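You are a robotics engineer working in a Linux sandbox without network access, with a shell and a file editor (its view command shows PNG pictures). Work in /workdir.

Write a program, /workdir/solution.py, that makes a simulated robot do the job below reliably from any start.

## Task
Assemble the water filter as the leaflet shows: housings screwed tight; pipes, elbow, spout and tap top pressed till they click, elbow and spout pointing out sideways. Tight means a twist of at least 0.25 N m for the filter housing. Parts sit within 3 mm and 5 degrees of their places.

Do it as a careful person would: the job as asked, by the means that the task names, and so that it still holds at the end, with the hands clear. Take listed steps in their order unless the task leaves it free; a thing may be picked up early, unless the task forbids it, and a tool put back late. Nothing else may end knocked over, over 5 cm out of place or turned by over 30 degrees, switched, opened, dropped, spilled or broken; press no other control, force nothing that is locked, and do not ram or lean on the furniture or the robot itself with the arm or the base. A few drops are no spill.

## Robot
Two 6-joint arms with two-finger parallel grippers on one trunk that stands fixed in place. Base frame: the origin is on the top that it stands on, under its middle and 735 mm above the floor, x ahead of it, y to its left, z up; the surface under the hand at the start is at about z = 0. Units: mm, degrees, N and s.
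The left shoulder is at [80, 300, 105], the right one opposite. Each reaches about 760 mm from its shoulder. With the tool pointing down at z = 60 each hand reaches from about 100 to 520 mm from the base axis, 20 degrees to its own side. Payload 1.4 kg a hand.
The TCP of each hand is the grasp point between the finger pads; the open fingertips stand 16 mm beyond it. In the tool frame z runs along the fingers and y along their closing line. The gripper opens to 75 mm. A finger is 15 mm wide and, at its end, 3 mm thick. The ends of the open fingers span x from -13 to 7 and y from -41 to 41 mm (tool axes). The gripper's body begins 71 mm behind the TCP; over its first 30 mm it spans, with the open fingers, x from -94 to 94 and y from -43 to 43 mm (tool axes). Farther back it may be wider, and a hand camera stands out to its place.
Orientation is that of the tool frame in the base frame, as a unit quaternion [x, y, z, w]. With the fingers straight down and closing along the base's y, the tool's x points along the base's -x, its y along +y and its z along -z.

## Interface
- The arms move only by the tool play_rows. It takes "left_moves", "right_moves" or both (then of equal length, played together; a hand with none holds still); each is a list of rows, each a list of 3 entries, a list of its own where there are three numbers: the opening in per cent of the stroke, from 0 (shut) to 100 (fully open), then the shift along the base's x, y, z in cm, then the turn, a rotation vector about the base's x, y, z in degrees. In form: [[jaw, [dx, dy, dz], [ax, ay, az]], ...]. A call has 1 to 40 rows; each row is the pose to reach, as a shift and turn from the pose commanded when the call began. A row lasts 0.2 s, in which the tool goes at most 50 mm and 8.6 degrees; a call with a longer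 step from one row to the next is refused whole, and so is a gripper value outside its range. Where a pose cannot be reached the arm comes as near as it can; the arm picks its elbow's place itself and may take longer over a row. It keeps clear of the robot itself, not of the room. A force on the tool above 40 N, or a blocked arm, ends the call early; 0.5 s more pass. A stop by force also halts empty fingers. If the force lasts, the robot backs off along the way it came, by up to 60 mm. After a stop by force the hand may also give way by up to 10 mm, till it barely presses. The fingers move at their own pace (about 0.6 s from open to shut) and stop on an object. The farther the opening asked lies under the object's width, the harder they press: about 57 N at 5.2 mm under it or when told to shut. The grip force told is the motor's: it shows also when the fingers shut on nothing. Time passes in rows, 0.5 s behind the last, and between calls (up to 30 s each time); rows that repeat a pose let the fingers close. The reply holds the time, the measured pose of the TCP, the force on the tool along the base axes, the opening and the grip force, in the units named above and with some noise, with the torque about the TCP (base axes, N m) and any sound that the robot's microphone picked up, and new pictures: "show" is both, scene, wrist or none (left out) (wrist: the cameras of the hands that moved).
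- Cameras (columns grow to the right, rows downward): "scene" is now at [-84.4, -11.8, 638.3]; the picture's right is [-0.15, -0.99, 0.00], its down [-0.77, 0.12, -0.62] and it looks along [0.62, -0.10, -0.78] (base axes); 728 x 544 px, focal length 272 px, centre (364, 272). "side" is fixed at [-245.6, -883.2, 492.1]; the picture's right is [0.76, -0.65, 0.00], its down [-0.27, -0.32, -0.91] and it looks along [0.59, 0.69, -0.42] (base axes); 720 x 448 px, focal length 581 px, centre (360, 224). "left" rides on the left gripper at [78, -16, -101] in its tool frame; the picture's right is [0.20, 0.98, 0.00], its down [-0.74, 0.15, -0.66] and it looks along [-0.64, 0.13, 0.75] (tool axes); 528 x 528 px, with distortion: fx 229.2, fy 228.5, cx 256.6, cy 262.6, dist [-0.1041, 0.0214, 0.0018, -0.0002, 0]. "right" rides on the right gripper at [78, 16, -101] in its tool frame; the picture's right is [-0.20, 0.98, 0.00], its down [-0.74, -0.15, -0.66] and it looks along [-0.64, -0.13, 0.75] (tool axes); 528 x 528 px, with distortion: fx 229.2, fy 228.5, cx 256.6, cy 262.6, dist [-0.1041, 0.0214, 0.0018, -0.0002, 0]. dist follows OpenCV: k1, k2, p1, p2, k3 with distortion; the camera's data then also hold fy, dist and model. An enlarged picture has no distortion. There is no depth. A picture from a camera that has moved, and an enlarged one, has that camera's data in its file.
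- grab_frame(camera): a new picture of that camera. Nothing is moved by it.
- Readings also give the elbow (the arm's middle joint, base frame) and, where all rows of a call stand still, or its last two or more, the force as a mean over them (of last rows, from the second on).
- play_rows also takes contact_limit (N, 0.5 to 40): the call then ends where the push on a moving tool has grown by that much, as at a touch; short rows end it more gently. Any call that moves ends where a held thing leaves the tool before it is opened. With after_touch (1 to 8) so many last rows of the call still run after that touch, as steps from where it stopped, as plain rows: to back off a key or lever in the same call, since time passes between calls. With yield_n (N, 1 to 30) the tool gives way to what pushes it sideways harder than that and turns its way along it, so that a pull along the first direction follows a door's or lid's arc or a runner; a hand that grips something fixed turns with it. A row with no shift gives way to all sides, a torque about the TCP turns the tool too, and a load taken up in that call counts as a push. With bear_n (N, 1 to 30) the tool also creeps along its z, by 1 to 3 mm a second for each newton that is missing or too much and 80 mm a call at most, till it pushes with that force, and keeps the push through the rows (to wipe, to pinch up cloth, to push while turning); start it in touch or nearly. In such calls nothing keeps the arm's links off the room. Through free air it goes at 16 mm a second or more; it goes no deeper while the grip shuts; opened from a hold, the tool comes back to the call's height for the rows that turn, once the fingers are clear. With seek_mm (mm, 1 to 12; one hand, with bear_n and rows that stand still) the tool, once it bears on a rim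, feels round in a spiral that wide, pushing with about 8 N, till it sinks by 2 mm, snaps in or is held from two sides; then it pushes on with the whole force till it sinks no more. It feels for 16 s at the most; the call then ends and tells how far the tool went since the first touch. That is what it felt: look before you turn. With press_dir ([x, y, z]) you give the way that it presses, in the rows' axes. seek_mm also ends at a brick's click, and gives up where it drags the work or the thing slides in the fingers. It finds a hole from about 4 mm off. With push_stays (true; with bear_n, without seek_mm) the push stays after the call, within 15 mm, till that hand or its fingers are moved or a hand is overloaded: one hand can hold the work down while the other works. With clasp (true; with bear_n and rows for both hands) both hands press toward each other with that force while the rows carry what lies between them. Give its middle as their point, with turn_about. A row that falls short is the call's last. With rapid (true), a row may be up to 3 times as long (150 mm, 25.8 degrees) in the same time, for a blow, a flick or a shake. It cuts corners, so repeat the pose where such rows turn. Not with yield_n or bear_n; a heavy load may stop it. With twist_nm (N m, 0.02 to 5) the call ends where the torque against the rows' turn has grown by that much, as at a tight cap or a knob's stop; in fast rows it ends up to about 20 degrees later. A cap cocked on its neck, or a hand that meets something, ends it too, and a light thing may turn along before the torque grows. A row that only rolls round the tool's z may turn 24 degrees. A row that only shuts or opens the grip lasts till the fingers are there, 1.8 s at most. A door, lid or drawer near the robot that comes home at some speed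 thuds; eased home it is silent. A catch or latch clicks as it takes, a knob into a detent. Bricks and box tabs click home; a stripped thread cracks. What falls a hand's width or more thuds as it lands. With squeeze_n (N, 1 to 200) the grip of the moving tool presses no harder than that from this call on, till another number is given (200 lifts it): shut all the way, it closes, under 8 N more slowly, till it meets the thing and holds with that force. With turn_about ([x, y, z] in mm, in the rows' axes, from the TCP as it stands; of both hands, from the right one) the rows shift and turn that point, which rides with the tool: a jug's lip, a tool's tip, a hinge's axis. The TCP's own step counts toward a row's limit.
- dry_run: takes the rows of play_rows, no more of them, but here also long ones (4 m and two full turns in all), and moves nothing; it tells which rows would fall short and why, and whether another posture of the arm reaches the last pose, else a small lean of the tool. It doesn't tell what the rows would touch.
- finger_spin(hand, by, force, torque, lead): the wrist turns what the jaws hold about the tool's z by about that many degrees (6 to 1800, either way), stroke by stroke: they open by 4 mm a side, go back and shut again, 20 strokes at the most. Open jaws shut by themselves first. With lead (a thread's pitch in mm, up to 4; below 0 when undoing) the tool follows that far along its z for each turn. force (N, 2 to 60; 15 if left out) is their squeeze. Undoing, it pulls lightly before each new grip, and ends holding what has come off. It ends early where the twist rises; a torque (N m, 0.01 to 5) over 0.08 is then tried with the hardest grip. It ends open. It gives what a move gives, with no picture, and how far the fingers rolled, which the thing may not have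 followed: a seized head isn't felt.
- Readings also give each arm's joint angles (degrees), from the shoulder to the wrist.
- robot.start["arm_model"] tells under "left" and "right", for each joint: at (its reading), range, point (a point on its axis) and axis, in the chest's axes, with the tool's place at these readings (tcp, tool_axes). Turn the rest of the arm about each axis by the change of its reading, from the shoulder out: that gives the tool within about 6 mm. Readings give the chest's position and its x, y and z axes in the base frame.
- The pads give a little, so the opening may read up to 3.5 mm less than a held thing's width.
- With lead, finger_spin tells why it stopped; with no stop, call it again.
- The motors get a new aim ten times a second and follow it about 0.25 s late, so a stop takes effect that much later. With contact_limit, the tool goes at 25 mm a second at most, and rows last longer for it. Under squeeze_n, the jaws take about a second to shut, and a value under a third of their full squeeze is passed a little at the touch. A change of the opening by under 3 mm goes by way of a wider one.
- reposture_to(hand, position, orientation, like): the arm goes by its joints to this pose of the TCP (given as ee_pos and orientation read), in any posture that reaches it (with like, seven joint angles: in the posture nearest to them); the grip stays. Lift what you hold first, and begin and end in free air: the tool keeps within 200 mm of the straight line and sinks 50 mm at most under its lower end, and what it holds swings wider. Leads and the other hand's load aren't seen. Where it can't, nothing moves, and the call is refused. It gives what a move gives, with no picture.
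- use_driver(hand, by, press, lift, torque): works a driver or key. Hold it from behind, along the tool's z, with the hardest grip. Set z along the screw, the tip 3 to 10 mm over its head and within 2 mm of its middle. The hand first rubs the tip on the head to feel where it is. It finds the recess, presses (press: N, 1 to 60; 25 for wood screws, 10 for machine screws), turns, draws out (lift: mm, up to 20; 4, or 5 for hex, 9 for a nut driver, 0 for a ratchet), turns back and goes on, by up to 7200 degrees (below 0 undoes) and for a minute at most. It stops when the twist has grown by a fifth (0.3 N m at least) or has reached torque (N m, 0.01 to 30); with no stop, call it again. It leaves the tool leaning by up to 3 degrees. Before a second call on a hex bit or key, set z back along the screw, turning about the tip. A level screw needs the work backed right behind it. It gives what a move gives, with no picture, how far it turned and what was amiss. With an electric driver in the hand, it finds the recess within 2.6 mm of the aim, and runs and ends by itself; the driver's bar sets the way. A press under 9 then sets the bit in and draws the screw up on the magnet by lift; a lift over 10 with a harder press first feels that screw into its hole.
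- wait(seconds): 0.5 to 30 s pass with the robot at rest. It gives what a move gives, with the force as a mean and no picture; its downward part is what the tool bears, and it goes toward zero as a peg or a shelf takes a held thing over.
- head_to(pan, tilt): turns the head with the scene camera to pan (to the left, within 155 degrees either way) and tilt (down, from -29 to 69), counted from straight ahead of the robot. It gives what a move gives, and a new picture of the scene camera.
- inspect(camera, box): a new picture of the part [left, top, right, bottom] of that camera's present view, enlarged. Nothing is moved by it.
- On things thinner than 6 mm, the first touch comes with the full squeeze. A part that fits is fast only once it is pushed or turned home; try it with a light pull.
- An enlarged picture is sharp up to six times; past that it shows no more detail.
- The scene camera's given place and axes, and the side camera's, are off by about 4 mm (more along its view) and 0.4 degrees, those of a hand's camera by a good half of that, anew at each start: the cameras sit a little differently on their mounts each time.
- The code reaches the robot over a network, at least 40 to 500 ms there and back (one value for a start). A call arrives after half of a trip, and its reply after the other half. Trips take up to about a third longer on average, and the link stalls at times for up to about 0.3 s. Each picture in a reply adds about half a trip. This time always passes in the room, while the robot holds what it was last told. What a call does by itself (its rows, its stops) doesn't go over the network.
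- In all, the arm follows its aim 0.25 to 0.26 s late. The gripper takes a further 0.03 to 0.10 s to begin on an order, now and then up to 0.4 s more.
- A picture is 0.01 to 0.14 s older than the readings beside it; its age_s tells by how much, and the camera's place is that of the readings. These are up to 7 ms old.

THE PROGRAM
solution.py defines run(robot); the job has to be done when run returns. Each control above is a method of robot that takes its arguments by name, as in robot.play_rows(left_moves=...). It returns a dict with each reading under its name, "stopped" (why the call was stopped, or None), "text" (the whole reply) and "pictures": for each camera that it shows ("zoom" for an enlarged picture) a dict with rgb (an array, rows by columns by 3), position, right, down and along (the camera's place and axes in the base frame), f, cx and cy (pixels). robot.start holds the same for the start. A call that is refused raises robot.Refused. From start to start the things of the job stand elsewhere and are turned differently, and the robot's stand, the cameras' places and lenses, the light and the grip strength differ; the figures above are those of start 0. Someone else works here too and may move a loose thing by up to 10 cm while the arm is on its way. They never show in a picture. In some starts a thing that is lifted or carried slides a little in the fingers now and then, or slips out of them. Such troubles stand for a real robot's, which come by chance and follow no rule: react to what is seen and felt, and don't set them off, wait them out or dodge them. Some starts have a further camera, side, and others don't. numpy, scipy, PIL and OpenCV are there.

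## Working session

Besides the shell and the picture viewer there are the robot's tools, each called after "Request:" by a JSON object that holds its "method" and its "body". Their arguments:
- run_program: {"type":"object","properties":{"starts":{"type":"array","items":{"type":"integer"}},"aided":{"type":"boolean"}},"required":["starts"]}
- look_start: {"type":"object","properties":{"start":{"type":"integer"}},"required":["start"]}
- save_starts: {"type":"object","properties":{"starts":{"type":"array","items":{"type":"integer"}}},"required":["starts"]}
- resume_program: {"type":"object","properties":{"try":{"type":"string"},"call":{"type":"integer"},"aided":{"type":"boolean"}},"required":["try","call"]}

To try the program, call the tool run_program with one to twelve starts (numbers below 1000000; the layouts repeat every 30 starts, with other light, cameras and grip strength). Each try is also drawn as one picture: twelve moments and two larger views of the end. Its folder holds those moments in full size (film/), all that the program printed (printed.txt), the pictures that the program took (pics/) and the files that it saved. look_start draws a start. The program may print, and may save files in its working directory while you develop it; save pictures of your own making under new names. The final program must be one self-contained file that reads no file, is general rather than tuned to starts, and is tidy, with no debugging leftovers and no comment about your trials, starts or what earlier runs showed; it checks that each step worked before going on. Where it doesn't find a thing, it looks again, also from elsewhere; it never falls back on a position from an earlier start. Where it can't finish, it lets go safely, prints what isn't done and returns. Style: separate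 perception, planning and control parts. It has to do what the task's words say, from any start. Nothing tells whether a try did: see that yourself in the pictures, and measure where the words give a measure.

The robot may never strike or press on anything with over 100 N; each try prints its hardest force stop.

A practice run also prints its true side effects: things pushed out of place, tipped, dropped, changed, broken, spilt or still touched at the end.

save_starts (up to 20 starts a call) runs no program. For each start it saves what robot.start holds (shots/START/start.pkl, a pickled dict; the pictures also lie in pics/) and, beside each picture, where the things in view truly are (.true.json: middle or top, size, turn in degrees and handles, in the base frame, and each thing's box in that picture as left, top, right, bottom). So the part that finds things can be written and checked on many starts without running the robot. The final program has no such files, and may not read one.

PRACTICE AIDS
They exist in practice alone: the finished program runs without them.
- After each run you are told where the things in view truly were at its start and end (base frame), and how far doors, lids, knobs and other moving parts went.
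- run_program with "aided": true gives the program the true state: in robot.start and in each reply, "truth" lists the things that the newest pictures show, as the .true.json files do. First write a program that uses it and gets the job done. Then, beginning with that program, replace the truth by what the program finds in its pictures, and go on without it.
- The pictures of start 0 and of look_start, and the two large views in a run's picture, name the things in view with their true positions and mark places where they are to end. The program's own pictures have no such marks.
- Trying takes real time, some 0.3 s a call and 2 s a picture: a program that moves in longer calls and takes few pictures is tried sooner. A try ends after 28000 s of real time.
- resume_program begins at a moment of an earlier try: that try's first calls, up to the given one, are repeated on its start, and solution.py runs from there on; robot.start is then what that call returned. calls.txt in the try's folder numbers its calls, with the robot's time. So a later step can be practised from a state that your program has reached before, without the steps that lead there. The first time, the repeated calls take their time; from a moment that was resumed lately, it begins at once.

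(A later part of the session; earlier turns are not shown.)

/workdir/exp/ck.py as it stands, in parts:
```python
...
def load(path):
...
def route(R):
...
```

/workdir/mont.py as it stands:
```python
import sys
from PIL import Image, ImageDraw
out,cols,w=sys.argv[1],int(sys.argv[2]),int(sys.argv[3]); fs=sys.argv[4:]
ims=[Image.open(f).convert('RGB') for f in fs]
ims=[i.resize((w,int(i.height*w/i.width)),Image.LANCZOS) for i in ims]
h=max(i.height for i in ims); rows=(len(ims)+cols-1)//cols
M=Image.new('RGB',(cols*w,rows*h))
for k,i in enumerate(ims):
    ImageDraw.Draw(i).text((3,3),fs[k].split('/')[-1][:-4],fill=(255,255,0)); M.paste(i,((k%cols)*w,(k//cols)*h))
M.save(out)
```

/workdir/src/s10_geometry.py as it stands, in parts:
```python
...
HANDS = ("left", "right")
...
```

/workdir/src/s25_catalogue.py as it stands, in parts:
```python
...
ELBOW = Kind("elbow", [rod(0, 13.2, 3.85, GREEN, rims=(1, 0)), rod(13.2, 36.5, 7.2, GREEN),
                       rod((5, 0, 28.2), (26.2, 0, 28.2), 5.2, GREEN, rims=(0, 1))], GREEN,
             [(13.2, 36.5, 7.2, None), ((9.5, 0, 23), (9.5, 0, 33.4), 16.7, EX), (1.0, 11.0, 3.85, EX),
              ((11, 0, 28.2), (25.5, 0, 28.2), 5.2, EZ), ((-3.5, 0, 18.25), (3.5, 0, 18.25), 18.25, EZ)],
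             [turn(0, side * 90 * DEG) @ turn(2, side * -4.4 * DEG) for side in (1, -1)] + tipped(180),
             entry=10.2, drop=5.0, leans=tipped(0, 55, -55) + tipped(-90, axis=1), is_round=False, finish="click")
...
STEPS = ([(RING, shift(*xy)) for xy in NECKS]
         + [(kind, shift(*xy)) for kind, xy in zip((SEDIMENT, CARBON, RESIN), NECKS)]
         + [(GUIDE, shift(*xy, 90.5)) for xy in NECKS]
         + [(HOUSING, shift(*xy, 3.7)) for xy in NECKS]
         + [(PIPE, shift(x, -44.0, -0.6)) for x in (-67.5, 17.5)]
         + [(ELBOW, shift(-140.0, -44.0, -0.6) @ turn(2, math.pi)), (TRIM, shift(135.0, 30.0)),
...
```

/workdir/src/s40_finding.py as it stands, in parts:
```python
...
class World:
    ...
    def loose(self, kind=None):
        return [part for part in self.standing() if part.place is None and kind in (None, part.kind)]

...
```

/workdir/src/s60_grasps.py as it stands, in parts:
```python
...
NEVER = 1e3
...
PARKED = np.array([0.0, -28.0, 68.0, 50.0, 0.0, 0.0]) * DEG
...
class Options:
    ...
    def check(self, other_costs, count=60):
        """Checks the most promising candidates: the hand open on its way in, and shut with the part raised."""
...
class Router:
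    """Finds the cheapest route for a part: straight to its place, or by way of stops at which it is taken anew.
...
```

View /workdir/v/m.png

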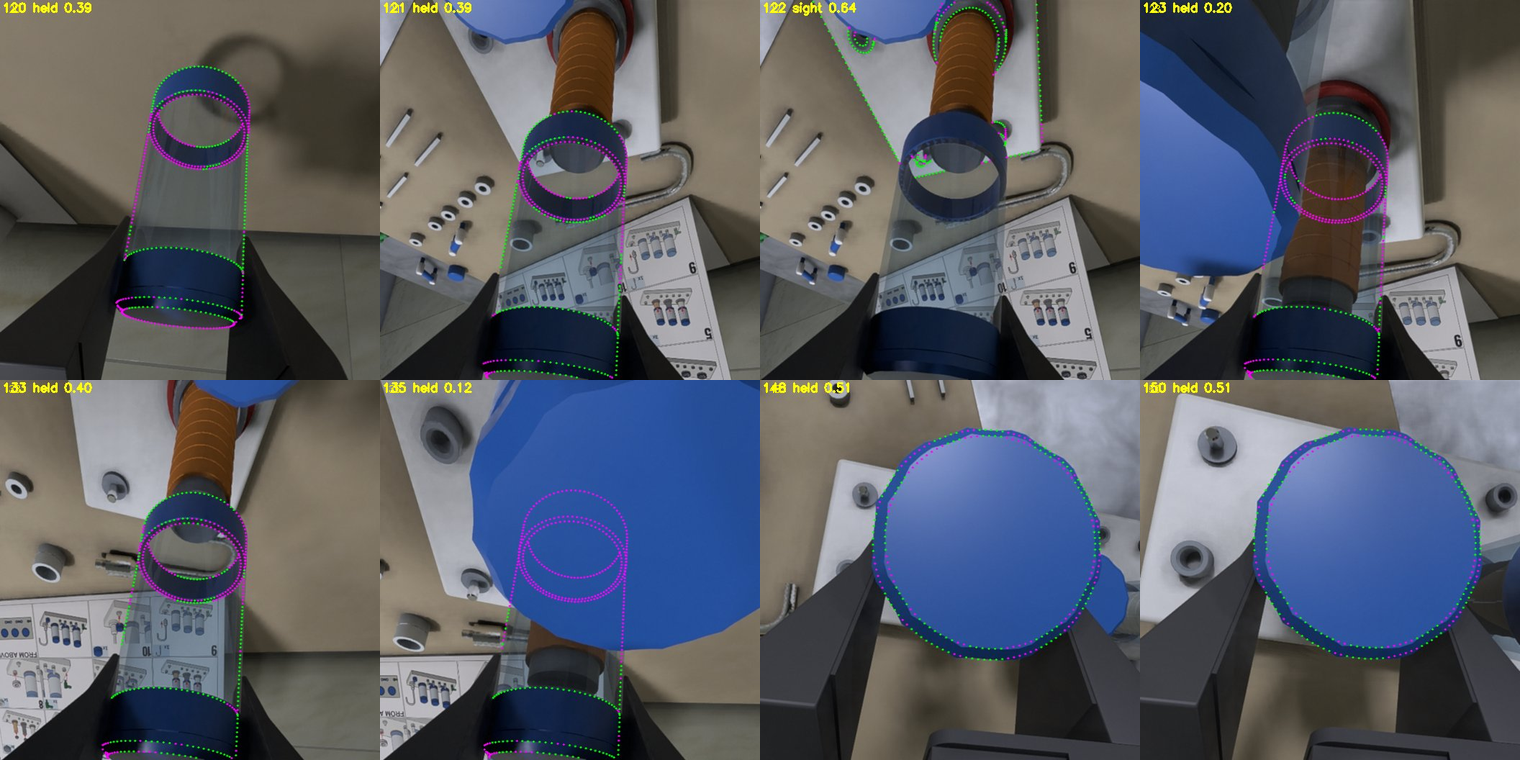

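```bash
cd /workdir && python3 mont.py v/m.png 5 320 runs/014_start9/dbg/{172,173,176,179,180,181,182,183,184,188,189,199,200,205,206}.jpg; sed -n '/STEP 14/,/no place to look/p' runs/014_start9/log.txt | grep -E "look|sight|entered|down|push|at \[" | cut -c1-130 | sed -n '7,26p'
```

```text
   sight 0.37 chi 5 [0.16 -0.32 1.03] [-0.24 -0.34 -0.06] #178
  at [-2.12 0.78 19.0]
   sight 0.37 chi 4 [-0.55 -0.19 0.17] [-0.08 0.03 0.03] #180
  at [1.04 0.03 13.3]
  entered [0.75 -0.29 5.63] of 10.20
  leg right 35.93 stop tilt 52 > 52 w 33.40 at [88.7 0.06 67.5] [call 604 t 1538 cpu 86 mem 376]
   look prior 0.21 -13.32 ()
   look prior 0.60 40.76 ((0.60 33.45) (0.48 15.05))
   sight 0.52 chi 0 [0.06 0.03 -0.03] [-0.29 -0.68 -0.00] #182
  leg right 33.01 stop tilt 42 > 52 w 33.40 at [86.7 1.84 60.2] [call 608 t 1546 cpu 89 mem 376]
   look prior 0.32 2.85 ()
   look prior 0.67 49.42 ((0.69 42.89))
   sight 0.51 chi 0 [0.05 0.10 -0.04] [-0.85 -0.59 0.32] #184
  leg right 33.56 stop tilt 39 > 44 w 33.40 at [86.6 1.08 60.7] [call 612 t 1557 cpu 92 mem 376]
   look prior 0.33 4.55 ()
   look prior 0.73 57.83 ((0.73 49.41) (0.44 13.01))
   sight 0.57 chi 0 [0.25 0.33 -0.32] [-0.61 -0.78 0.03] #186
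  leg right 33.45 stop tilt 38 > 44 w 33.40 at [88.1 2.26 60.2] [call 616 t 1571 cpu 94 mem 376]
   look prior 0.31 1.69 ((0.42 17.26) (0.41 9.66))
   sight 0.25 chi 0 [0.14 -1.49 0.52] [1.55 0.17 1.10] #187
```

View /workdir/v/m.png

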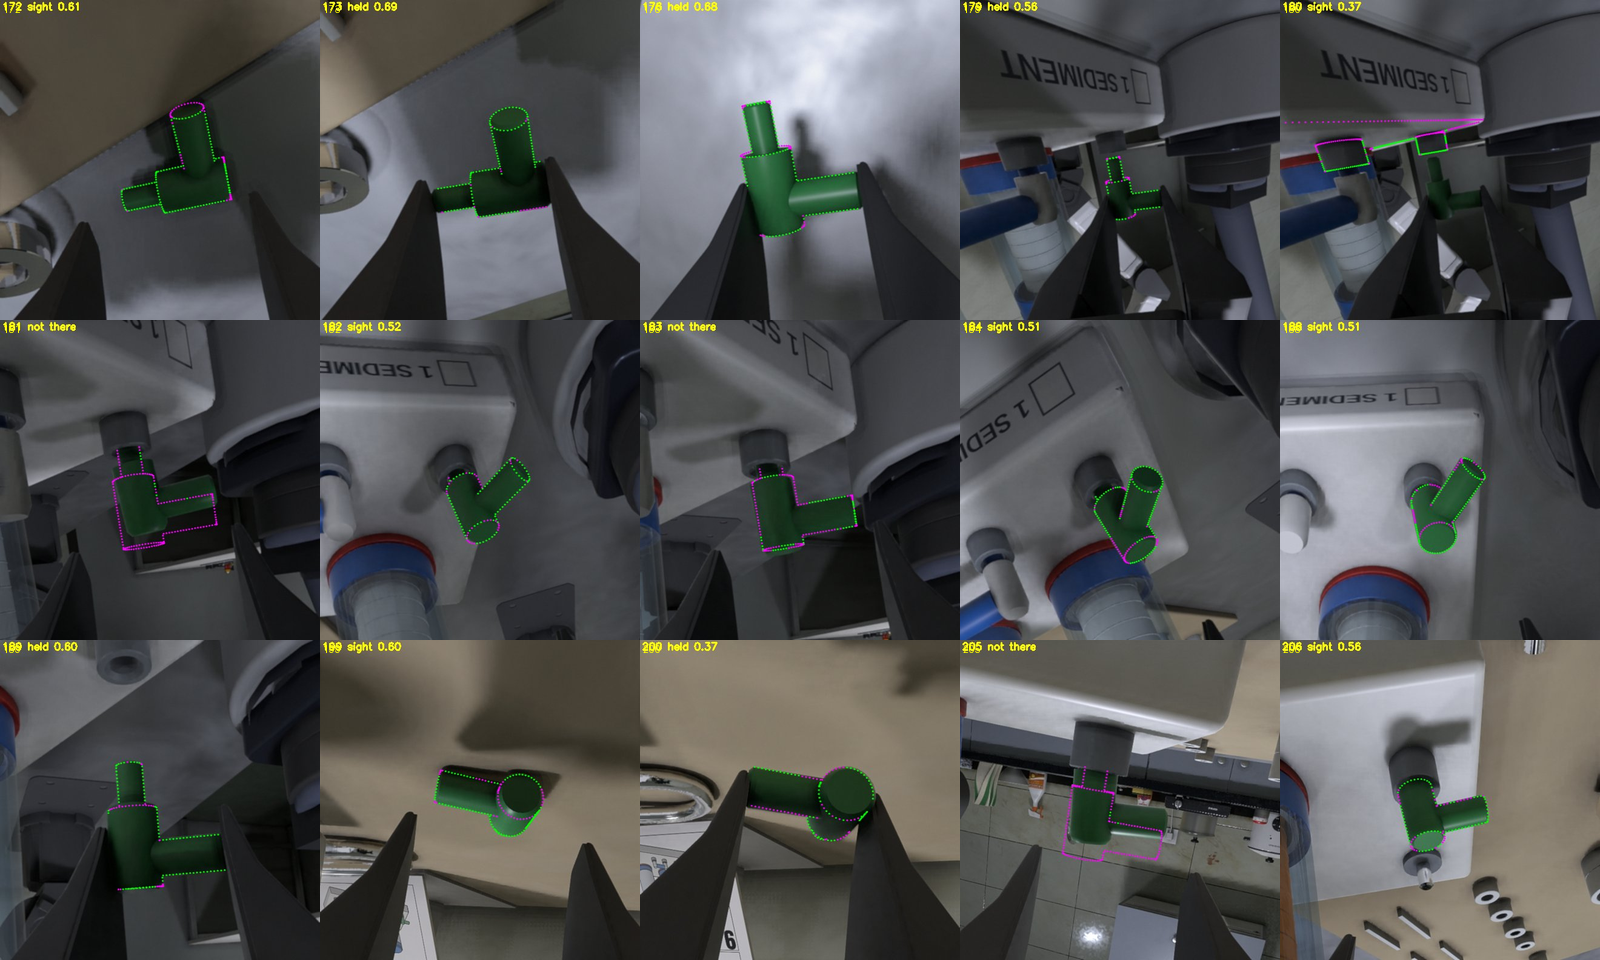

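```bash
cd /workdir/exp && cat > r2.py <<'E'
from ck import *
job=load('014_start9/ck/573.pkl'); W=job.world
for a in job.arms.values(): a.q=PARKED
print(W.base.round(2))
p=W.loose(ELBOW)[0]; t=time.time()
R=Router(W,job.arms,p,W.base@STEPS[14][1]); print(route(R),time.time()-t)
for h in HANDS:
    o=R.last[h]; g=R.grasps[h]
    while not o.checked.all(): o.check(np.zeros(len(g)),250)
    ok=np.nonzero(o.cost<NEVER)[0]
    print(h,len(g),len(o.cost),len(ok))
    for k in ok[np.argsort(o.cost[ok]+g.cost[o.ids[ok]])][::max(1,len(ok)//10)]: print('   ',g.width[o.ids[k]],g.T[o.ids[k]][:3,2],g.T[o.ids[k]][:3,1],round(o.cost[k],1),round(g.cost[o.ids[k]],1))
E
python3 r2.py; cd ..; sed -n '/STEP 14/,/STEP 15/p' runs/014_start9/log.txt | grep -E "leg|TROUBLE|onward|gripped" | cut -c1-110 | sed -n '27,75p'
```

```text
[[  0.9   0.4  -0.  243.4]
 [ -0.4   0.9   0.   -6.6]
 [  0.    0.    1.   45.3]
 [  0.    0.    0.    1. ]]
38.0
  right w36 gc2.0 z[-0.1 -1.   0. ]: tilt12 c0.0 at[ 293. -465.    7.] up[-0.1  1.  -0. ] > tilt12 c0.1 at[ 148. -105.    7.] up[-0.1  1.   0. ]
  left w33 gc2.2 z[ 0.  -0.9 -0.5]: tilt30 c1.4 at[ 148. -105.    7.] up[-0.1  1.   0. ] > tilt60 c2.0 at[380. -30.  51.] up[0. 0. 1.]S
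  left w33 gc1.8 z[ 0.  -0.3 -1. ]: tilt15 c1.9 at[380. -30.  51.] up[0. 0. 1.]S > tilt16 c1.3 at[380. -30.  51.] up[-0. -0.  1.]S
  right w14 gc2.2 z[ 0.4 -0.2 -0.9]: tilt30 c1.5 at[380. -30.  51.] up[-0. -0.  1.]S > tilt29 c0.5 at[97.  6. 42.] up[-0. -0.  1.]S 4.7053611278533936
left 1324 164 0
right 1324 177 8
    14.4 [ 0.4 -0.2 -0.9] [0.5 0.9 0. ] 0.5 2.2
    14.4 [ 0.5 -0.3 -0.8] [0.5 0.9 0. ] 1.1 2.2
    14.4 [ 0.6 -0.4 -0.7] [0.5 0.9 0. ] 2.6 1.3
    14.4 [ 0.6 -0.4 -0.7] [0.5 0.9 0. ] 2.1 2.1
    14.4 [ 0.7 -0.4 -0.6] [0.5 0.9 0. ] 3.2 2.0
    14.4 [ 0.7 -0.4 -0.6] [0.5 0.9 0. ] 4.6 1.2
    14.4 [ 0.7 -0.4 -0.5] [0.5 0.9 0. ] 4.3 1.9
    14.4 [ 0.8 -0.5 -0.4] [0.5 0.9 0. ] 5.2 1.8
   gripped 32.20 of 33.40
  onward 30.65 stop
  leg left 37.56 stop tilt 22 > 21 w 33.40 at [387.9 -33.6 66.9] [call 728 t 1874 cpu 147 mem 376]
  leg left 32.46 stop tilt 15 > 16 w 33.40 at [387.1 -33.6 65.3] [call 731 t 1886 cpu 150 mem 376]
   gripped 32.30 of 33.40
  onward 21.38 stop
  leg left 16.78 stop tilt 7 > 7 w 33.40 at [387.9 -33.8 77.5] [call 750 t 1935 cpu 157 mem 376]
   gripped 32.20 of 33.40
  onward 10.77 stop
 TROUBLE there is no way to bring the elbow to its place [call 770 t 1990 cpu 163 mem 376]
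  leg right 32.28 stop tilt 53 > 52 w 33.40 at [86.5 0.98 61.2] [call 782 t 2002 cpu 165 mem 376]
  leg right 33.23 stop tilt 40 > 44 w 33.40 at [87.0 3.64 58.2] [call 786 t 2025 cpu 168 mem 376]
  leg right 33.24 stop tilt 41 > 44 w 33.40 at [87.7 3.37 57.9] [call 790 t 2038 cpu 171 mem 376]
  leg right 33.24 stop tilt 40 > 44 w 33.40 at [87.5 0.58 61.5] [call 794 t 2053 cpu 174 mem 376]
   gripped 32.20 of 33.40
  onward 26.32 stop
  leg right 33.14 stop tilt 22 > 22 w 33.40 at [368.7 -32.6 71.8] [call 813 t 2103 cpu 181 mem 376]
  leg right 35.12 stop tilt 25 > 22 w 33.40 at [364.7 -30.7 64.0] [call 816 t 2118 cpu 184 mem 376]
   gripped 32.20 of 33.40
  onward 27.37 stop
  leg right 21.90 stop tilt 7 > 8 w 14.40 at [368.8 -38.1 73.7] [call 838 t 2168 cpu 192 mem 376]
   gripped 19.90 of 14.40
 TROUBLE the fingers did not close on the part [call 846 t 2190 cpu 193 mem 376]
  leg left 20.33 stop tilt 2 > 1 w 14.40 at [371.5 -36.4 64.9] [call 858 t 2199 cpu 195 mem 376]
  leg left 49.45 stop tilt 32 > 31 w 14.40 at [370.0 -37.9 66.4] [call 860 t 2214 cpu 198 mem 376]
   gripped 13.20 of 14.40
  onward 24.79 stop
 TROUBLE there is no way to bring the elbow to its place [call 881 t 2274 cpu 205 mem 376]
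  leg right 24.72 stop tilt 41 > 38 w 14.40 at [98.8 -5.59 61.6] [call 893 t 2283 cpu 207 mem 376]
  leg right 23.70 stop tilt 8 > 1 w 14.40 at [82.7 96.4 17.5] [call 895 t 2300 cpu 209 mem 376]
 TROUBLE there is no place to look from [call 897 t 2307 cpu 209 mem 376]
  leg right 24.65 stop tilt 39 > 38 w 14.40 at [100.6 -2.51 62.3] [call 909 t 2318 cpu 213 mem 376]
   gripped 13.50 of 14.40
  onward 23.75 stop
  leg right 25.54 stop tilt 1 > 1 w 14.40 at [101.3 -2.43 66.2] [call 925 t 2369 cpu 219 mem 376]
  leg right 47.90 stop tilt 17 > 14 w 14.40 at [104.2 -0.29 60.8] [call 927 t 2373 cpu 222 mem 376]
  leg right 51.79 stop tilt 59 > 59 w 14.40 at [103.4 -0.90 59.7] [call 930 t 2388 cpu 225 mem 376]
  leg right 31.38 stop tilt 7 > 8 w 14.40 at [102.4 0.66 60.2] [call 935 t 2405 cpu 227 mem 376]
   gripped 13.80 of 14.40
  onward 33.84 stop
  leg right 27.25 stop tilt 7 > 8 w 14.40 at [372.7 -42.6 68.6] [call 952 t 2454 cpu 235 mem 376]
  leg right 48.05 stop tilt 66 > 67 w 14.40 at [373.7 -42.0 66.0] [call 954 t 2457 cpu 237 mem 376]
  leg right 48.06 stop tilt 67 > 67 w 14.40 at [373.6 -41.1 65.2] [call 958 t 2470 cpu 240 mem 376]
  leg right 30.22 stop tilt 5 > 8 w 14.40 at [374.0 -40.9 65.4] [call 962 t 2484 cpu 242 mem 376]
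   gripped 13.20 of 14.40
  onward 37.16 stop
  leg right 27.27 stop tilt 8 > 8 w 14.40 at [374.2 -40.2 74.1] [call 979 t 2530 cpu 248 mem 376]
   gripped 13.50 of 14.40
  onward 37.76 stop
```

```bash
cd /workdir && sed -n '/STEP 15/,$p' runs/014_start9/log.txt | grep -vE "glide|tiles" | cut -c1-140 | head -100 | tail -78
```

```text
  at [0.11 -0.04 18.2]
  entered [2.05 -0.41 14.3] of 12.80
  push 4.00 [2.08 -0.36 14.1] read [-1.20 0.10 4.10] 38.00
   slipped? (0.50 0.50) (0.49 0.51 0.50 0.52)
   held 0.50 [0.05 -0.19 -0.15] [-0.02 -0.13 -0.03] #384
   sight 0.57 chi 0 [-0.26 -0.00 0.20] [-0.00 0.07 0.05] #385
  at [1.83 0.54 19.3]
  entered [1.46 0.32 14.1] of 12.80
  push 4.00 [2.97 -0.40 13.8] read [0.90 1.70 5.50] 38.00
   slipped? (0.50 0.50) (0.49 0.49 0.49 0.50)
   held 0.50 [-0.11 0.16 0.02] [0.11 0.17 0.02] #386
   sight 0.56 chi 0 [-0.11 0.31 0.02] [0.01 0.09 0.01] #387
  at [1.63 1.27 20.3]
  entered [1.75 1.46 14.3] of 12.80
  push 4.00 [2.56 1.08 13.9] read [2.50 1.20 5.60] 38.00
   held 0.52 [0.10 0.01 0.03] [0.01 -0.03 0.01] #388
   sight 0.57 chi 0 [-0.09 0.13 0.22] [0.01 -0.02 0.00] #389
  at [-1.71 -0.24 17.2]
  entered [-1.08 0.12 9.14] of 12.80
  down [-1.16 0.30 1.18]
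   sight 0.53 chi 0 [-0.30 -0.19 -0.02] [0.00 -0.14 -0.01] #390
  SITS trim  0.64 [0.55 -0.71 -1.35 1.14] free 0.79 [1.61 -3.45 -5.79 1.38] z 0.55 [-1.50 0.29] #391
   sight 0.69 chi 8 [-0.33 -1.27 -2.35] [-0.31 -0.30 0.30] #392
  SITS trim  0.42 [-0.18 0.18 -0.06 0.43] free 0.40 [-0.55 -0.07 0.85 3.46] z 0.42 [-0.12 0.19] #393
STEP 16 spout [call 1109 t 2829 cpu 281 mem 376]
  leg left 5.49 final tilt 37 > 60 w 10.00 at [432.1 -74.3 38.1] [call 1109 t 2829 cpu 282 mem 455]
   look prior 0.06 -101.19 ()
   not there #394
   look prior 0.22 -33.91 ((0.56 131.04) (0.45 76.62))
   tilt 0.70 0.02
   sight 0.55 chi 0 [0.08 -0.06 -0.27] [0.06 0.03 -0.03] #395
   part moved [26.3 -7.89 -17.4] 34.35
  leg left 18.46 stop tilt 30 > 30 w 10.00 at [458.4 -82.2 20.7] [call 1114 t 2847 cpu 283 mem 455]
   look prior 0.33 11.72 ((0.38 33.82))
   tilt 5.00 0.06
   sight 0.50 chi 2 [-2.72 -2.47 1.27] [3.17 -5.70 3.04] #396
   part moved [-4.29 2.10 0.19] 6.54
  leg left 7.14 final tilt 29 > 60 w 10.00 at [454.1 -80.1 20.9] [call 1116 t 2855 cpu 284 mem 455]
   look prior 0.45 59.01 ((0.43 51.84))
   tilt 5.00 0.08
   sight 0.49 chi 3 [-1.70 -1.82 -3.70] [-0.50 -4.09 1.45] #397
   part moved [6.43 -2.19 -3.47] 4.43
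   gripped 8.90 of 10.00
   held 0.43 [1.29 -0.49 0.86] [0.18 0.70 0.70] #398
  onward 1.97 final
   held 0.50 [0.21 0.66 -0.37] [-0.62 0.10 -0.35] #399
   sight 0.68 chi 6 [-0.10 -1.49 -0.31] [-0.33 0.26 -0.29] #400
  at [-2.77 4.64 24.6]
   held 0.44 [0.55 0.04 -0.05] [0.12 0.02 0.09] #401
   sight 0.71 chi 3 [0.48 0.34 -0.14] [-0.08 0.04 -0.02] #402
  at [-2.82 1.11 13.5]
  entered [0.93 -0.89 12.6] of 14.00
  push 4.00 [0.80 -1.41 9.07] read [1.30 -0.70 1.50] 8.90
  down [1.39 -0.65 2.86]
   TEXT 1134 (heard: snap)
  push 5.00 [1.00 -0.96 -0.92] read [6.30 -1.80 6.10] 8.90
   sight 0.79 chi 3 [1.09 1.31 0.72] [0.01 0.20 0.29] #403
  SITS spout 0.45 [0.12 -1.12 -0.28 1.62] free 0.43 [-0.34 3.03 -0.37 11.9] z 0.43 [-0.67 4.00] #404
STEP 17 tap top [call 1138 t 2914 cpu 285 mem 455]
  leg right 2.55 final tilt 38 > 37 w 32.00 at [457.4 -440.6 22.7] [call 1138 t 2914 cpu 286 mem 455]
   look prior 0.01 -58.10 ()
   not there #405
   look prior 0.00 -57.67 ()
   not there #406
 TROUBLE the tap top is not where it was [call 1144 t 2939 cpu 286 mem 455]
survey (elbo[101,-3,60]0.55 tap[467,-359,23]0.66) missing ()
  leg right 1.62 final tilt 23 > 22 w 32.00 at [467.2 -358.6 22.6] [call 1156 t 2947 cpu 287 mem 455]
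   look prior 0.82 104.44 ((0.83 104.48))
   tilt 0.70 0.29
   sight 0.69 chi 0 [-0.03 -0.03 -0.05] [-0.24 0.21 0.02] #415
   part moved [0.63 -0.29 -0.01] 0.60
   gripped 30.90 of 32.00
   slipped? (0.50 0.50) (0.50 0.27 0.22 0.24)
   held 0.50 [0.71 -0.09 0.50] [-0.10 0.17 0.01] #416
  onward 0.23 final
   slipped? (0.42 0.42) (0.41 0.41 0.41 0.46)
   held 0.42 [-0.51 -0.50 0.25] [0.46 -0.12 0.24] #417
   sight 0.63 chi 3 [-1.15 -0.80 0.71] [-0.04 -0.08 0.11] #418
```

```bash
cd /workdir && sed -n '/STEP 17/,$p' runs/014_start9/log.txt | grep -vE "glide|tiles" | cut -c1-140 | sed -n '21,52p'; python3 - <<'E'
from PIL import Image
im=Image.open('runs/014_start9/film.png'); print(im.size); w,h=im.size
im.crop((0,int(h*0.55),w,h)).save('v/m.png')
E
```

```text
  at [2.49 -0.44 27.8]
   slipped? (0.47 0.47) (0.51 0.51 0.52 0.54)
   held 0.47 [0.15 -0.17 0.29] [-0.32 0.09 -0.07] #419
   sight 0.61 chi 4 [-0.47 0.52 0.06] [0.09 -0.05 0.11] #420
  at [-0.78 -0.27 17.1]
  entered [0.15 0.01 10.9] of 13.90
  down [0.19 -0.37 10.3]
  push 5.00 [1.62 -3.29 -0.19] read [4.30 1.80 3.90] 30.90
   TEXT 1171 (heard: snap)
  push 9.00 [1.47 -2.46 -2.47] read [1.70 1.30 11.3] 30.90
   sight 0.67 chi 1 [0.60 -0.70 0.18] [0.12 -0.17 -0.23] #421
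  SITS tap t 0.66 [-0.20 -0.74 -1.39 0.19] free 0.75 [-0.40 -1.58 -2.71 4.31] z 0.69 [-1.74 0.05] #422
 TROUBLE there is no place to look from [call 1175 t 2995 cpu 289 mem 455]
survey (elbo[101,-3,60]0.55) missing ()
 TROUBLE there is no place to look from [call 1187 t 3007 cpu 289 mem 455]
survey (elbo[101,-3,60]0.55) missing ()
 TROUBLE there is no place to look from [call 1198 t 3017 cpu 290 mem 455]
survey (elbo[101,-3,60]0.55) missing ()
 TROUBLE there is no place to look from [call 1209 t 3028 cpu 290 mem 455]
survey (elbo[101,-3,60]0.55) missing ()
 TROUBLE there is no place to look from [call 1220 t 3038 cpu 291 mem 455]
survey (elbo[101,-3,60]0.55) missing ()
 TROUBLE there is no place to look from [call 1231 t 3048 cpu 291 mem 455]
survey (elbo[101,-3,60]0.55) missing ()
 TROUBLE there is no place to look from [call 1242 t 3059 cpu 292 mem 455]
survey (elbo[101,-3,60]0.55) missing ()
 TROUBLE there is no place to look from [call 1253 t 3070 cpu 292 mem 455]
survey (elbo[101,-3,60]0.55) missing ()
FAILED 17
END [call 1264 t 3080 cpu 293 mem 455]
(1280, 1000)
```

View /workdir/v/m.png

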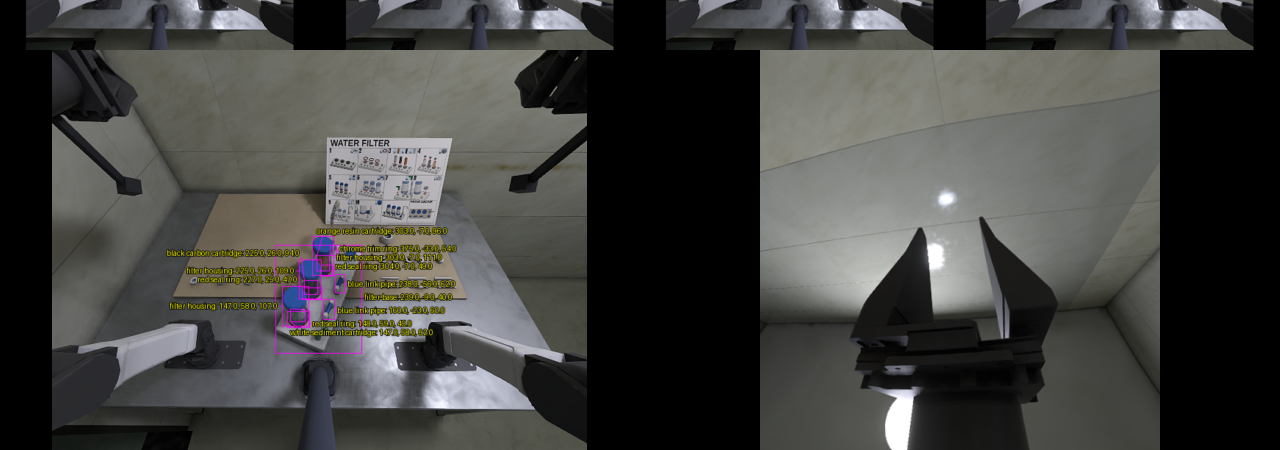

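```bash
cd /workdir && sed -n '95,299p' src/s30_vision.py
```

```text
        return self._made[key]

    def release(self, name):
        self._made = {key: value for key, value in self._made.items() if key[0] != name}

    def colours(self):
        return self.made("colours", lambda: cv2.GaussianBlur(self.rgb.astype(np.float32), (0, 0), self.blur) / self.white)

    def gradients(self):
        def make():
            colours = self.colours()
            scale = 0.125 / math.sqrt(3) / (cv2.blur(colours, (7, 7)) + 14.0)
            vivid = (2.0 * np.eye(3) - 1.0 / 3.0).astype(np.float32)
            return tuple(cv2.transform(cv2.Sobel(colours, cv2.CV_32F, dx, 1 - dx) * scale, vivid) for dx in (1, 0))
        return self.made("gradients", make)

    def tint(self, tint):
        return self.made(("tint", tint), lambda: tint_likeness(self.colours(), tint))

    def edge_maps(self, spread):
        """For each direction of the normal, how strong an edge lies within spread pixels."""
        def crests():
            gx, gy = self.gradients()
            xx, yy, xy = (cv2.GaussianBlur(cv2.transform(p, np.ones((1, 3), np.float32)), (0, 0), 1.0)
                          for p in (gx * gx, gy * gy, gx * gy))
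            size, twice = cv2.cartToPolar(xx - yy, 2 * xy)
            strength = np.sqrt(size)
            nx, ny = cv2.polarToCart(np.full_like(twice, 1.5), twice / 2)
            x, y = np.meshgrid(*(np.arange(n, dtype=np.float32) for n in self.size))
            beside = np.maximum(*(cv2.remap(strength, x + s * nx, y + s * ny, cv2.INTER_LINEAR) for s in (1, -1)))
            return np.where(strength >= beside, saturate(strength), 0.0).astype(np.float32), twice

        def make():
            strength, twice = self.made("crests", crests)
            disc = cv2.getStructuringElement(cv2.MORPH_ELLIPSE, (2 * spread + 1,) * 2)
            maps = np.empty((BINS,) + strength.shape, np.uint8)
            for k in range(BINS):
                match = strength * ramp(np.cos(twice - np.float32(2 * math.pi * k / BINS)), 0.55, 0.88)
                maps[k] = cv2.blur(cv2.dilate((255 * match).astype(np.uint8), disc), (spread + 1 | 1,) * 2)
            return maps
        return self.made(("edges", spread), make)


def saturate(strength):
    """Edge contrast (log brightness per pixel) as a share from 0 to 1."""
    square = np.maximum(strength - 0.004, 0.0) ** 2
    return square / (square + 0.016 ** 2)


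def tint_likeness(colours, tint):
    """How well white-balanced colours (..., 3) suit a tint, from 0 to 1."""
    r, g, b = (colours[..., k] + 4.0 for k in range(3))
    if tint == RED:
        return ramp(r / np.maximum(g, b), 1.45, 2.0) * ramp(g / b, 1.75, 1.4)
    if tint == GREEN:
        return ramp(g / np.maximum(r, b), 1.15, 1.45)
    if tint == BLUE:
        return ramp(b / r, 1.35, 1.9) * ramp(b / g, 1.1, 1.3)
    if tint == ORANGE:
        return ramp(r / g, 1.35, 1.6) * ramp(g / b, 1.4, 1.8)
    if tint in (ANY, CHROME):
        return np.ones_like(r)
    neutral = ramp(r / b, 1.42, 1.22) * ramp(b / r, 1.6, 1.3) * ramp(g / np.maximum(r, b), 1.25, 1.1)
    if tint == WHITE:
        return neutral * ramp(g, 35.0, 70.0)
    if tint == BLACK:
        return neutral * ramp(g, 95.0, 60.0)
    return neutral


def sample(image, pixels):
    pixels = pixels.astype(np.float32)
    return cv2.remap(image, pixels[..., 0], pixels[..., 1], cv2.INTER_LINEAR, borderMode=cv2.BORDER_REPLICATE)


class Outline:
    """The visible edge points of a shape in a view; with screens None, also those hidden or out of the picture."""

    def __init__(self, view, shape, T, screens=(), spacing=5.0):
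        size = view.pixel_size(apply(T, shape.middle))
        step = 2.0 ** (round(2 * math.log2(np.clip(spacing * size, 0.7, 8.0))) / 2)
        local, tangents, outward, tints, bounds = shape.outline(apply(inverse(T), view.eye), step)
        points, R = apply(T, local), T[:3, :3]
        around = view.project(points[:, None] + 0.1 * np.r_[np.zeros((1, 3)), np.eye(3)])
        pixels, slopes = around[:, 0], (around[:, 1:] - around[:, :1]) / 0.1
        along = np.einsum("nk,nkj->nj", tangents @ R.T, slopes)
        normals = unit(np.c_[along[:, 1], -along[:, 0]])
        pull = np.einsum("nkj,nj->nk", slopes, normals)
        flip = np.where(np.sum(pull * (outward @ R.T), 1) < 0, -1.0, 1.0)[:, None]
        weights = np.clip(norm(along) * size, 0.15, 1.0)
        keep = (points - view.eye) @ view.T[:3, 2] > 10.0
        if screens is not None:
            keep &= view.inside(pixels)
            keep[keep] = ~view.hidden(points[keep] + 1.5 * unit(view.eye - points[keep]), screens)
        self.view, self.size, self.step = view, size, step
        self.share = weights[keep].sum() / max(weights.sum(), 1e-6)
        self.local, self.points, self.pixels = local[keep], points[keep], pixels[keep]
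        self.normals, self.pull = (normals * flip)[keep], (pull * flip)[keep]
        shaded = (tints == WHITE) & (norm(points - view.eye) < 140.0)
        self.tints, self.bounds, self.weights = np.where(shaded, NEUTRAL, tints)[keep], bounds[keep], weights[keep]

    def __len__(self):
        return len(self.pixels)

    def edges(self, span):
        """Edge crests along each normal within span pixels: offsets and how far they can be trusted."""
        shiny = (self.tints == CHROME) & self.bounds
        beyond = 3 + round(2.5 / self.size) if shiny.any() else 0
        steps, count = np.arange(-span - 1, span + 2 + beyond), 2 * span + 1
        pixels = self.pixels[:, None] + steps[:, None] * self.normals[:, None]
        gx, gy = (sample(g, pixels) for g in self.view.gradients())
        nx, ny = (self.normals[:, k, None, None].astype(np.float32) for k in (0, 1))
        across, along = norm(gx * nx + gy * ny), norm(gx * ny - gy * nx)
        before, here, after = (across[:, k:k + count] for k in range(3))
        crest = (here > before) & (here >= after)
        offsets = steps[1:count + 1] + crest * (after - before) / np.maximum(2 * (2 * here - before - after), 1e-9)
        trust = crest * saturate(here) * ramp(along[:, 1:count + 1] / (here + 1e-9), 0.9, 0.4)
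        if beyond:
            # Chrome is full of mirrored edges: its true border has a calm background beside it.
            unrest = np.max([across[shiny, k:k + count] for k in range(4, beyond + 3)], 0)
            trust[shiny] *= 0.15 + 0.85 * ramp(unrest / (here[shiny] + 0.01), 1.1, 0.45)
        tints = set(self.tints.tolist()) - {ANY, CHROME}
        if tints:
            colours = sample(self.view.colours(), pixels[:, 1:count + 1] - 2.0 * self.normals[:, None])
            for tint in tints:
                rows = self.tints == tint
                trust[rows] *= 0.15 + 0.85 * tint_likeness(colours[rows], tint)
        return offsets, trust

    def support(self, slack=1.5):
        """For each point, how well an edge of the picture runs through it."""
        if not len(self):
            return np.zeros(0)
        offsets, trust = self.edges(int(2 * slack) + 1)
        return (trust * np.exp(-0.5 * (offsets / slack) ** 2)).max(1)

    def lengths(self):
        """The length (mm) that each point stands for; inner edges count for less."""
        return self.weights * np.where(self.bounds, 1.0, 0.6) * self.step

    def rate(self, support):
        """From the support of each point (..., n) to a share. The weakest third of the outline, by place
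        or by direction, counts extra, so that a mere pair of straight lines does not pass for a part."""
        lengths, offsets = self.lengths(), self.pixels - self.pixels.mean(0)
        axis = np.linalg.eigh(offsets.T @ offsets)[1][:, 1]
        along = offsets @ axis
        place = np.minimum(3 * (along - along.min()) / (np.ptp(along) + 1e-6), 2).astype(int)
        way = np.round(np.arctan2(self.normals @ axis, self.normals @ (-axis[1], axis[0])) / math.pi * 3).astype(int) % 3
        groups = np.c_[np.ones(len(self)), np.eye(3)[place], np.eye(3)[way]] * lengths[:, None]
        groups = groups[:, groups.sum(0) > 0.07 * lengths.sum()]
        shares = support @ (groups / (groups.sum(0) + 0.5)).astype(np.float32)
        return (0.6 * shares[..., 0] + 0.4 * shares.min(-1)) * lengths.sum() / (lengths.sum() + 8.0)

    def tally(self, slack=1.5):
        """The length (mm) of the outline that lies on edges, and its whole visible length."""
        if len(self) < 4:
            return np.zeros(2)
        return np.array([self.rate(self.support(slack)), 1.0]) * self.lengths().sum()

    def search(self, shifts, maps):
        """The score on a view's edge maps for each shift (pixels) of the whole outline."""
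        if len(self) < 4:
            return np.zeros(len(shifts))
        bins = np.round(np.arctan2(self.normals[:, 1], self.normals[:, 0]) / math.pi * BINS).astype(np.int32) % BINS
        width, height = self.view.size
        x, y = (np.round(self.pixels[:, k]).astype(np.int32) + np.round(shifts[:, k, None]).astype(np.int32)
                for k in (0, 1))
        found = maps.reshape(-1)[(bins * height + y.clip(0, height - 1)) * width + x.clip(0, width - 1)]
        found[(x < 0) | (x >= width) | (y < 0) | (y >= height)] = 60
        return self.rate(found) / 255


def information(shift_mm, turn_deg, axes=np.eye(3)):
    """Inverse covariance of a pose step from standard deviations along and about the given axes."""
    out = np.zeros((6, 6))
    out[:3, :3] = axes @ np.diag(np.broadcast_to(shift_mm, 3).astype(float) ** -2) @ axes.T
    out[3:, 3:] = axes @ np.diag((np.broadcast_to(turn_deg, 3) * DEG) ** -2) @ axes.T
    return out


def fit_pose(T, outlines_at, expected, firmness, widths=(6.0, 3.0, 1.5, 1.0)):
    """Moves the pose T till the outlines that it gives lie on edges, held toward the expected pose.
    Returns the pose and the information that the pictures gave."""
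    gained = np.zeros((6, 6))
    for width in widths:
        terms = []
        for outline in outlines_at(T):
            if len(outline) > 3:
                slopes = np.c_[outline.pull, np.cross(outline.points - T[:3, 3], outline.pull)]
                terms.append((slopes, outline.weights) + outline.edges(int(2.5 * width) + 2))
        if not terms:
            break
        slopes, weights, offsets, trust = (np.concatenate(v) for v in zip(*terms))
        rows, columns = np.nonzero(trust > 0.02)
        offsets, trust = offsets[rows, columns], trust[rows, columns]
        step, away = np.zeros(6), difference(T, expected)
        for sigma in width * np.array([1.0, 1.0, 0.8, 0.8, 0.65, 0.65]):
            belief = trust * np.exp(-0.5 * ((offsets - (slopes @ step)[rows]) / sigma) ** 2)
            total = np.bincount(rows, belief, len(slopes))
            aim = np.bincount(rows, belief * offsets, len(slopes)) / (total + 1e-9)
            weighted = slopes.T * (weights * total / (total + 0.15) / (2.0 * sigma) ** 2)
            gained = weighted @ slopes
            step = np.linalg.solve(gained + firmness, weighted @ aim - firmness @ away)
        T = nudged(T, step)
    return T, gained
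```

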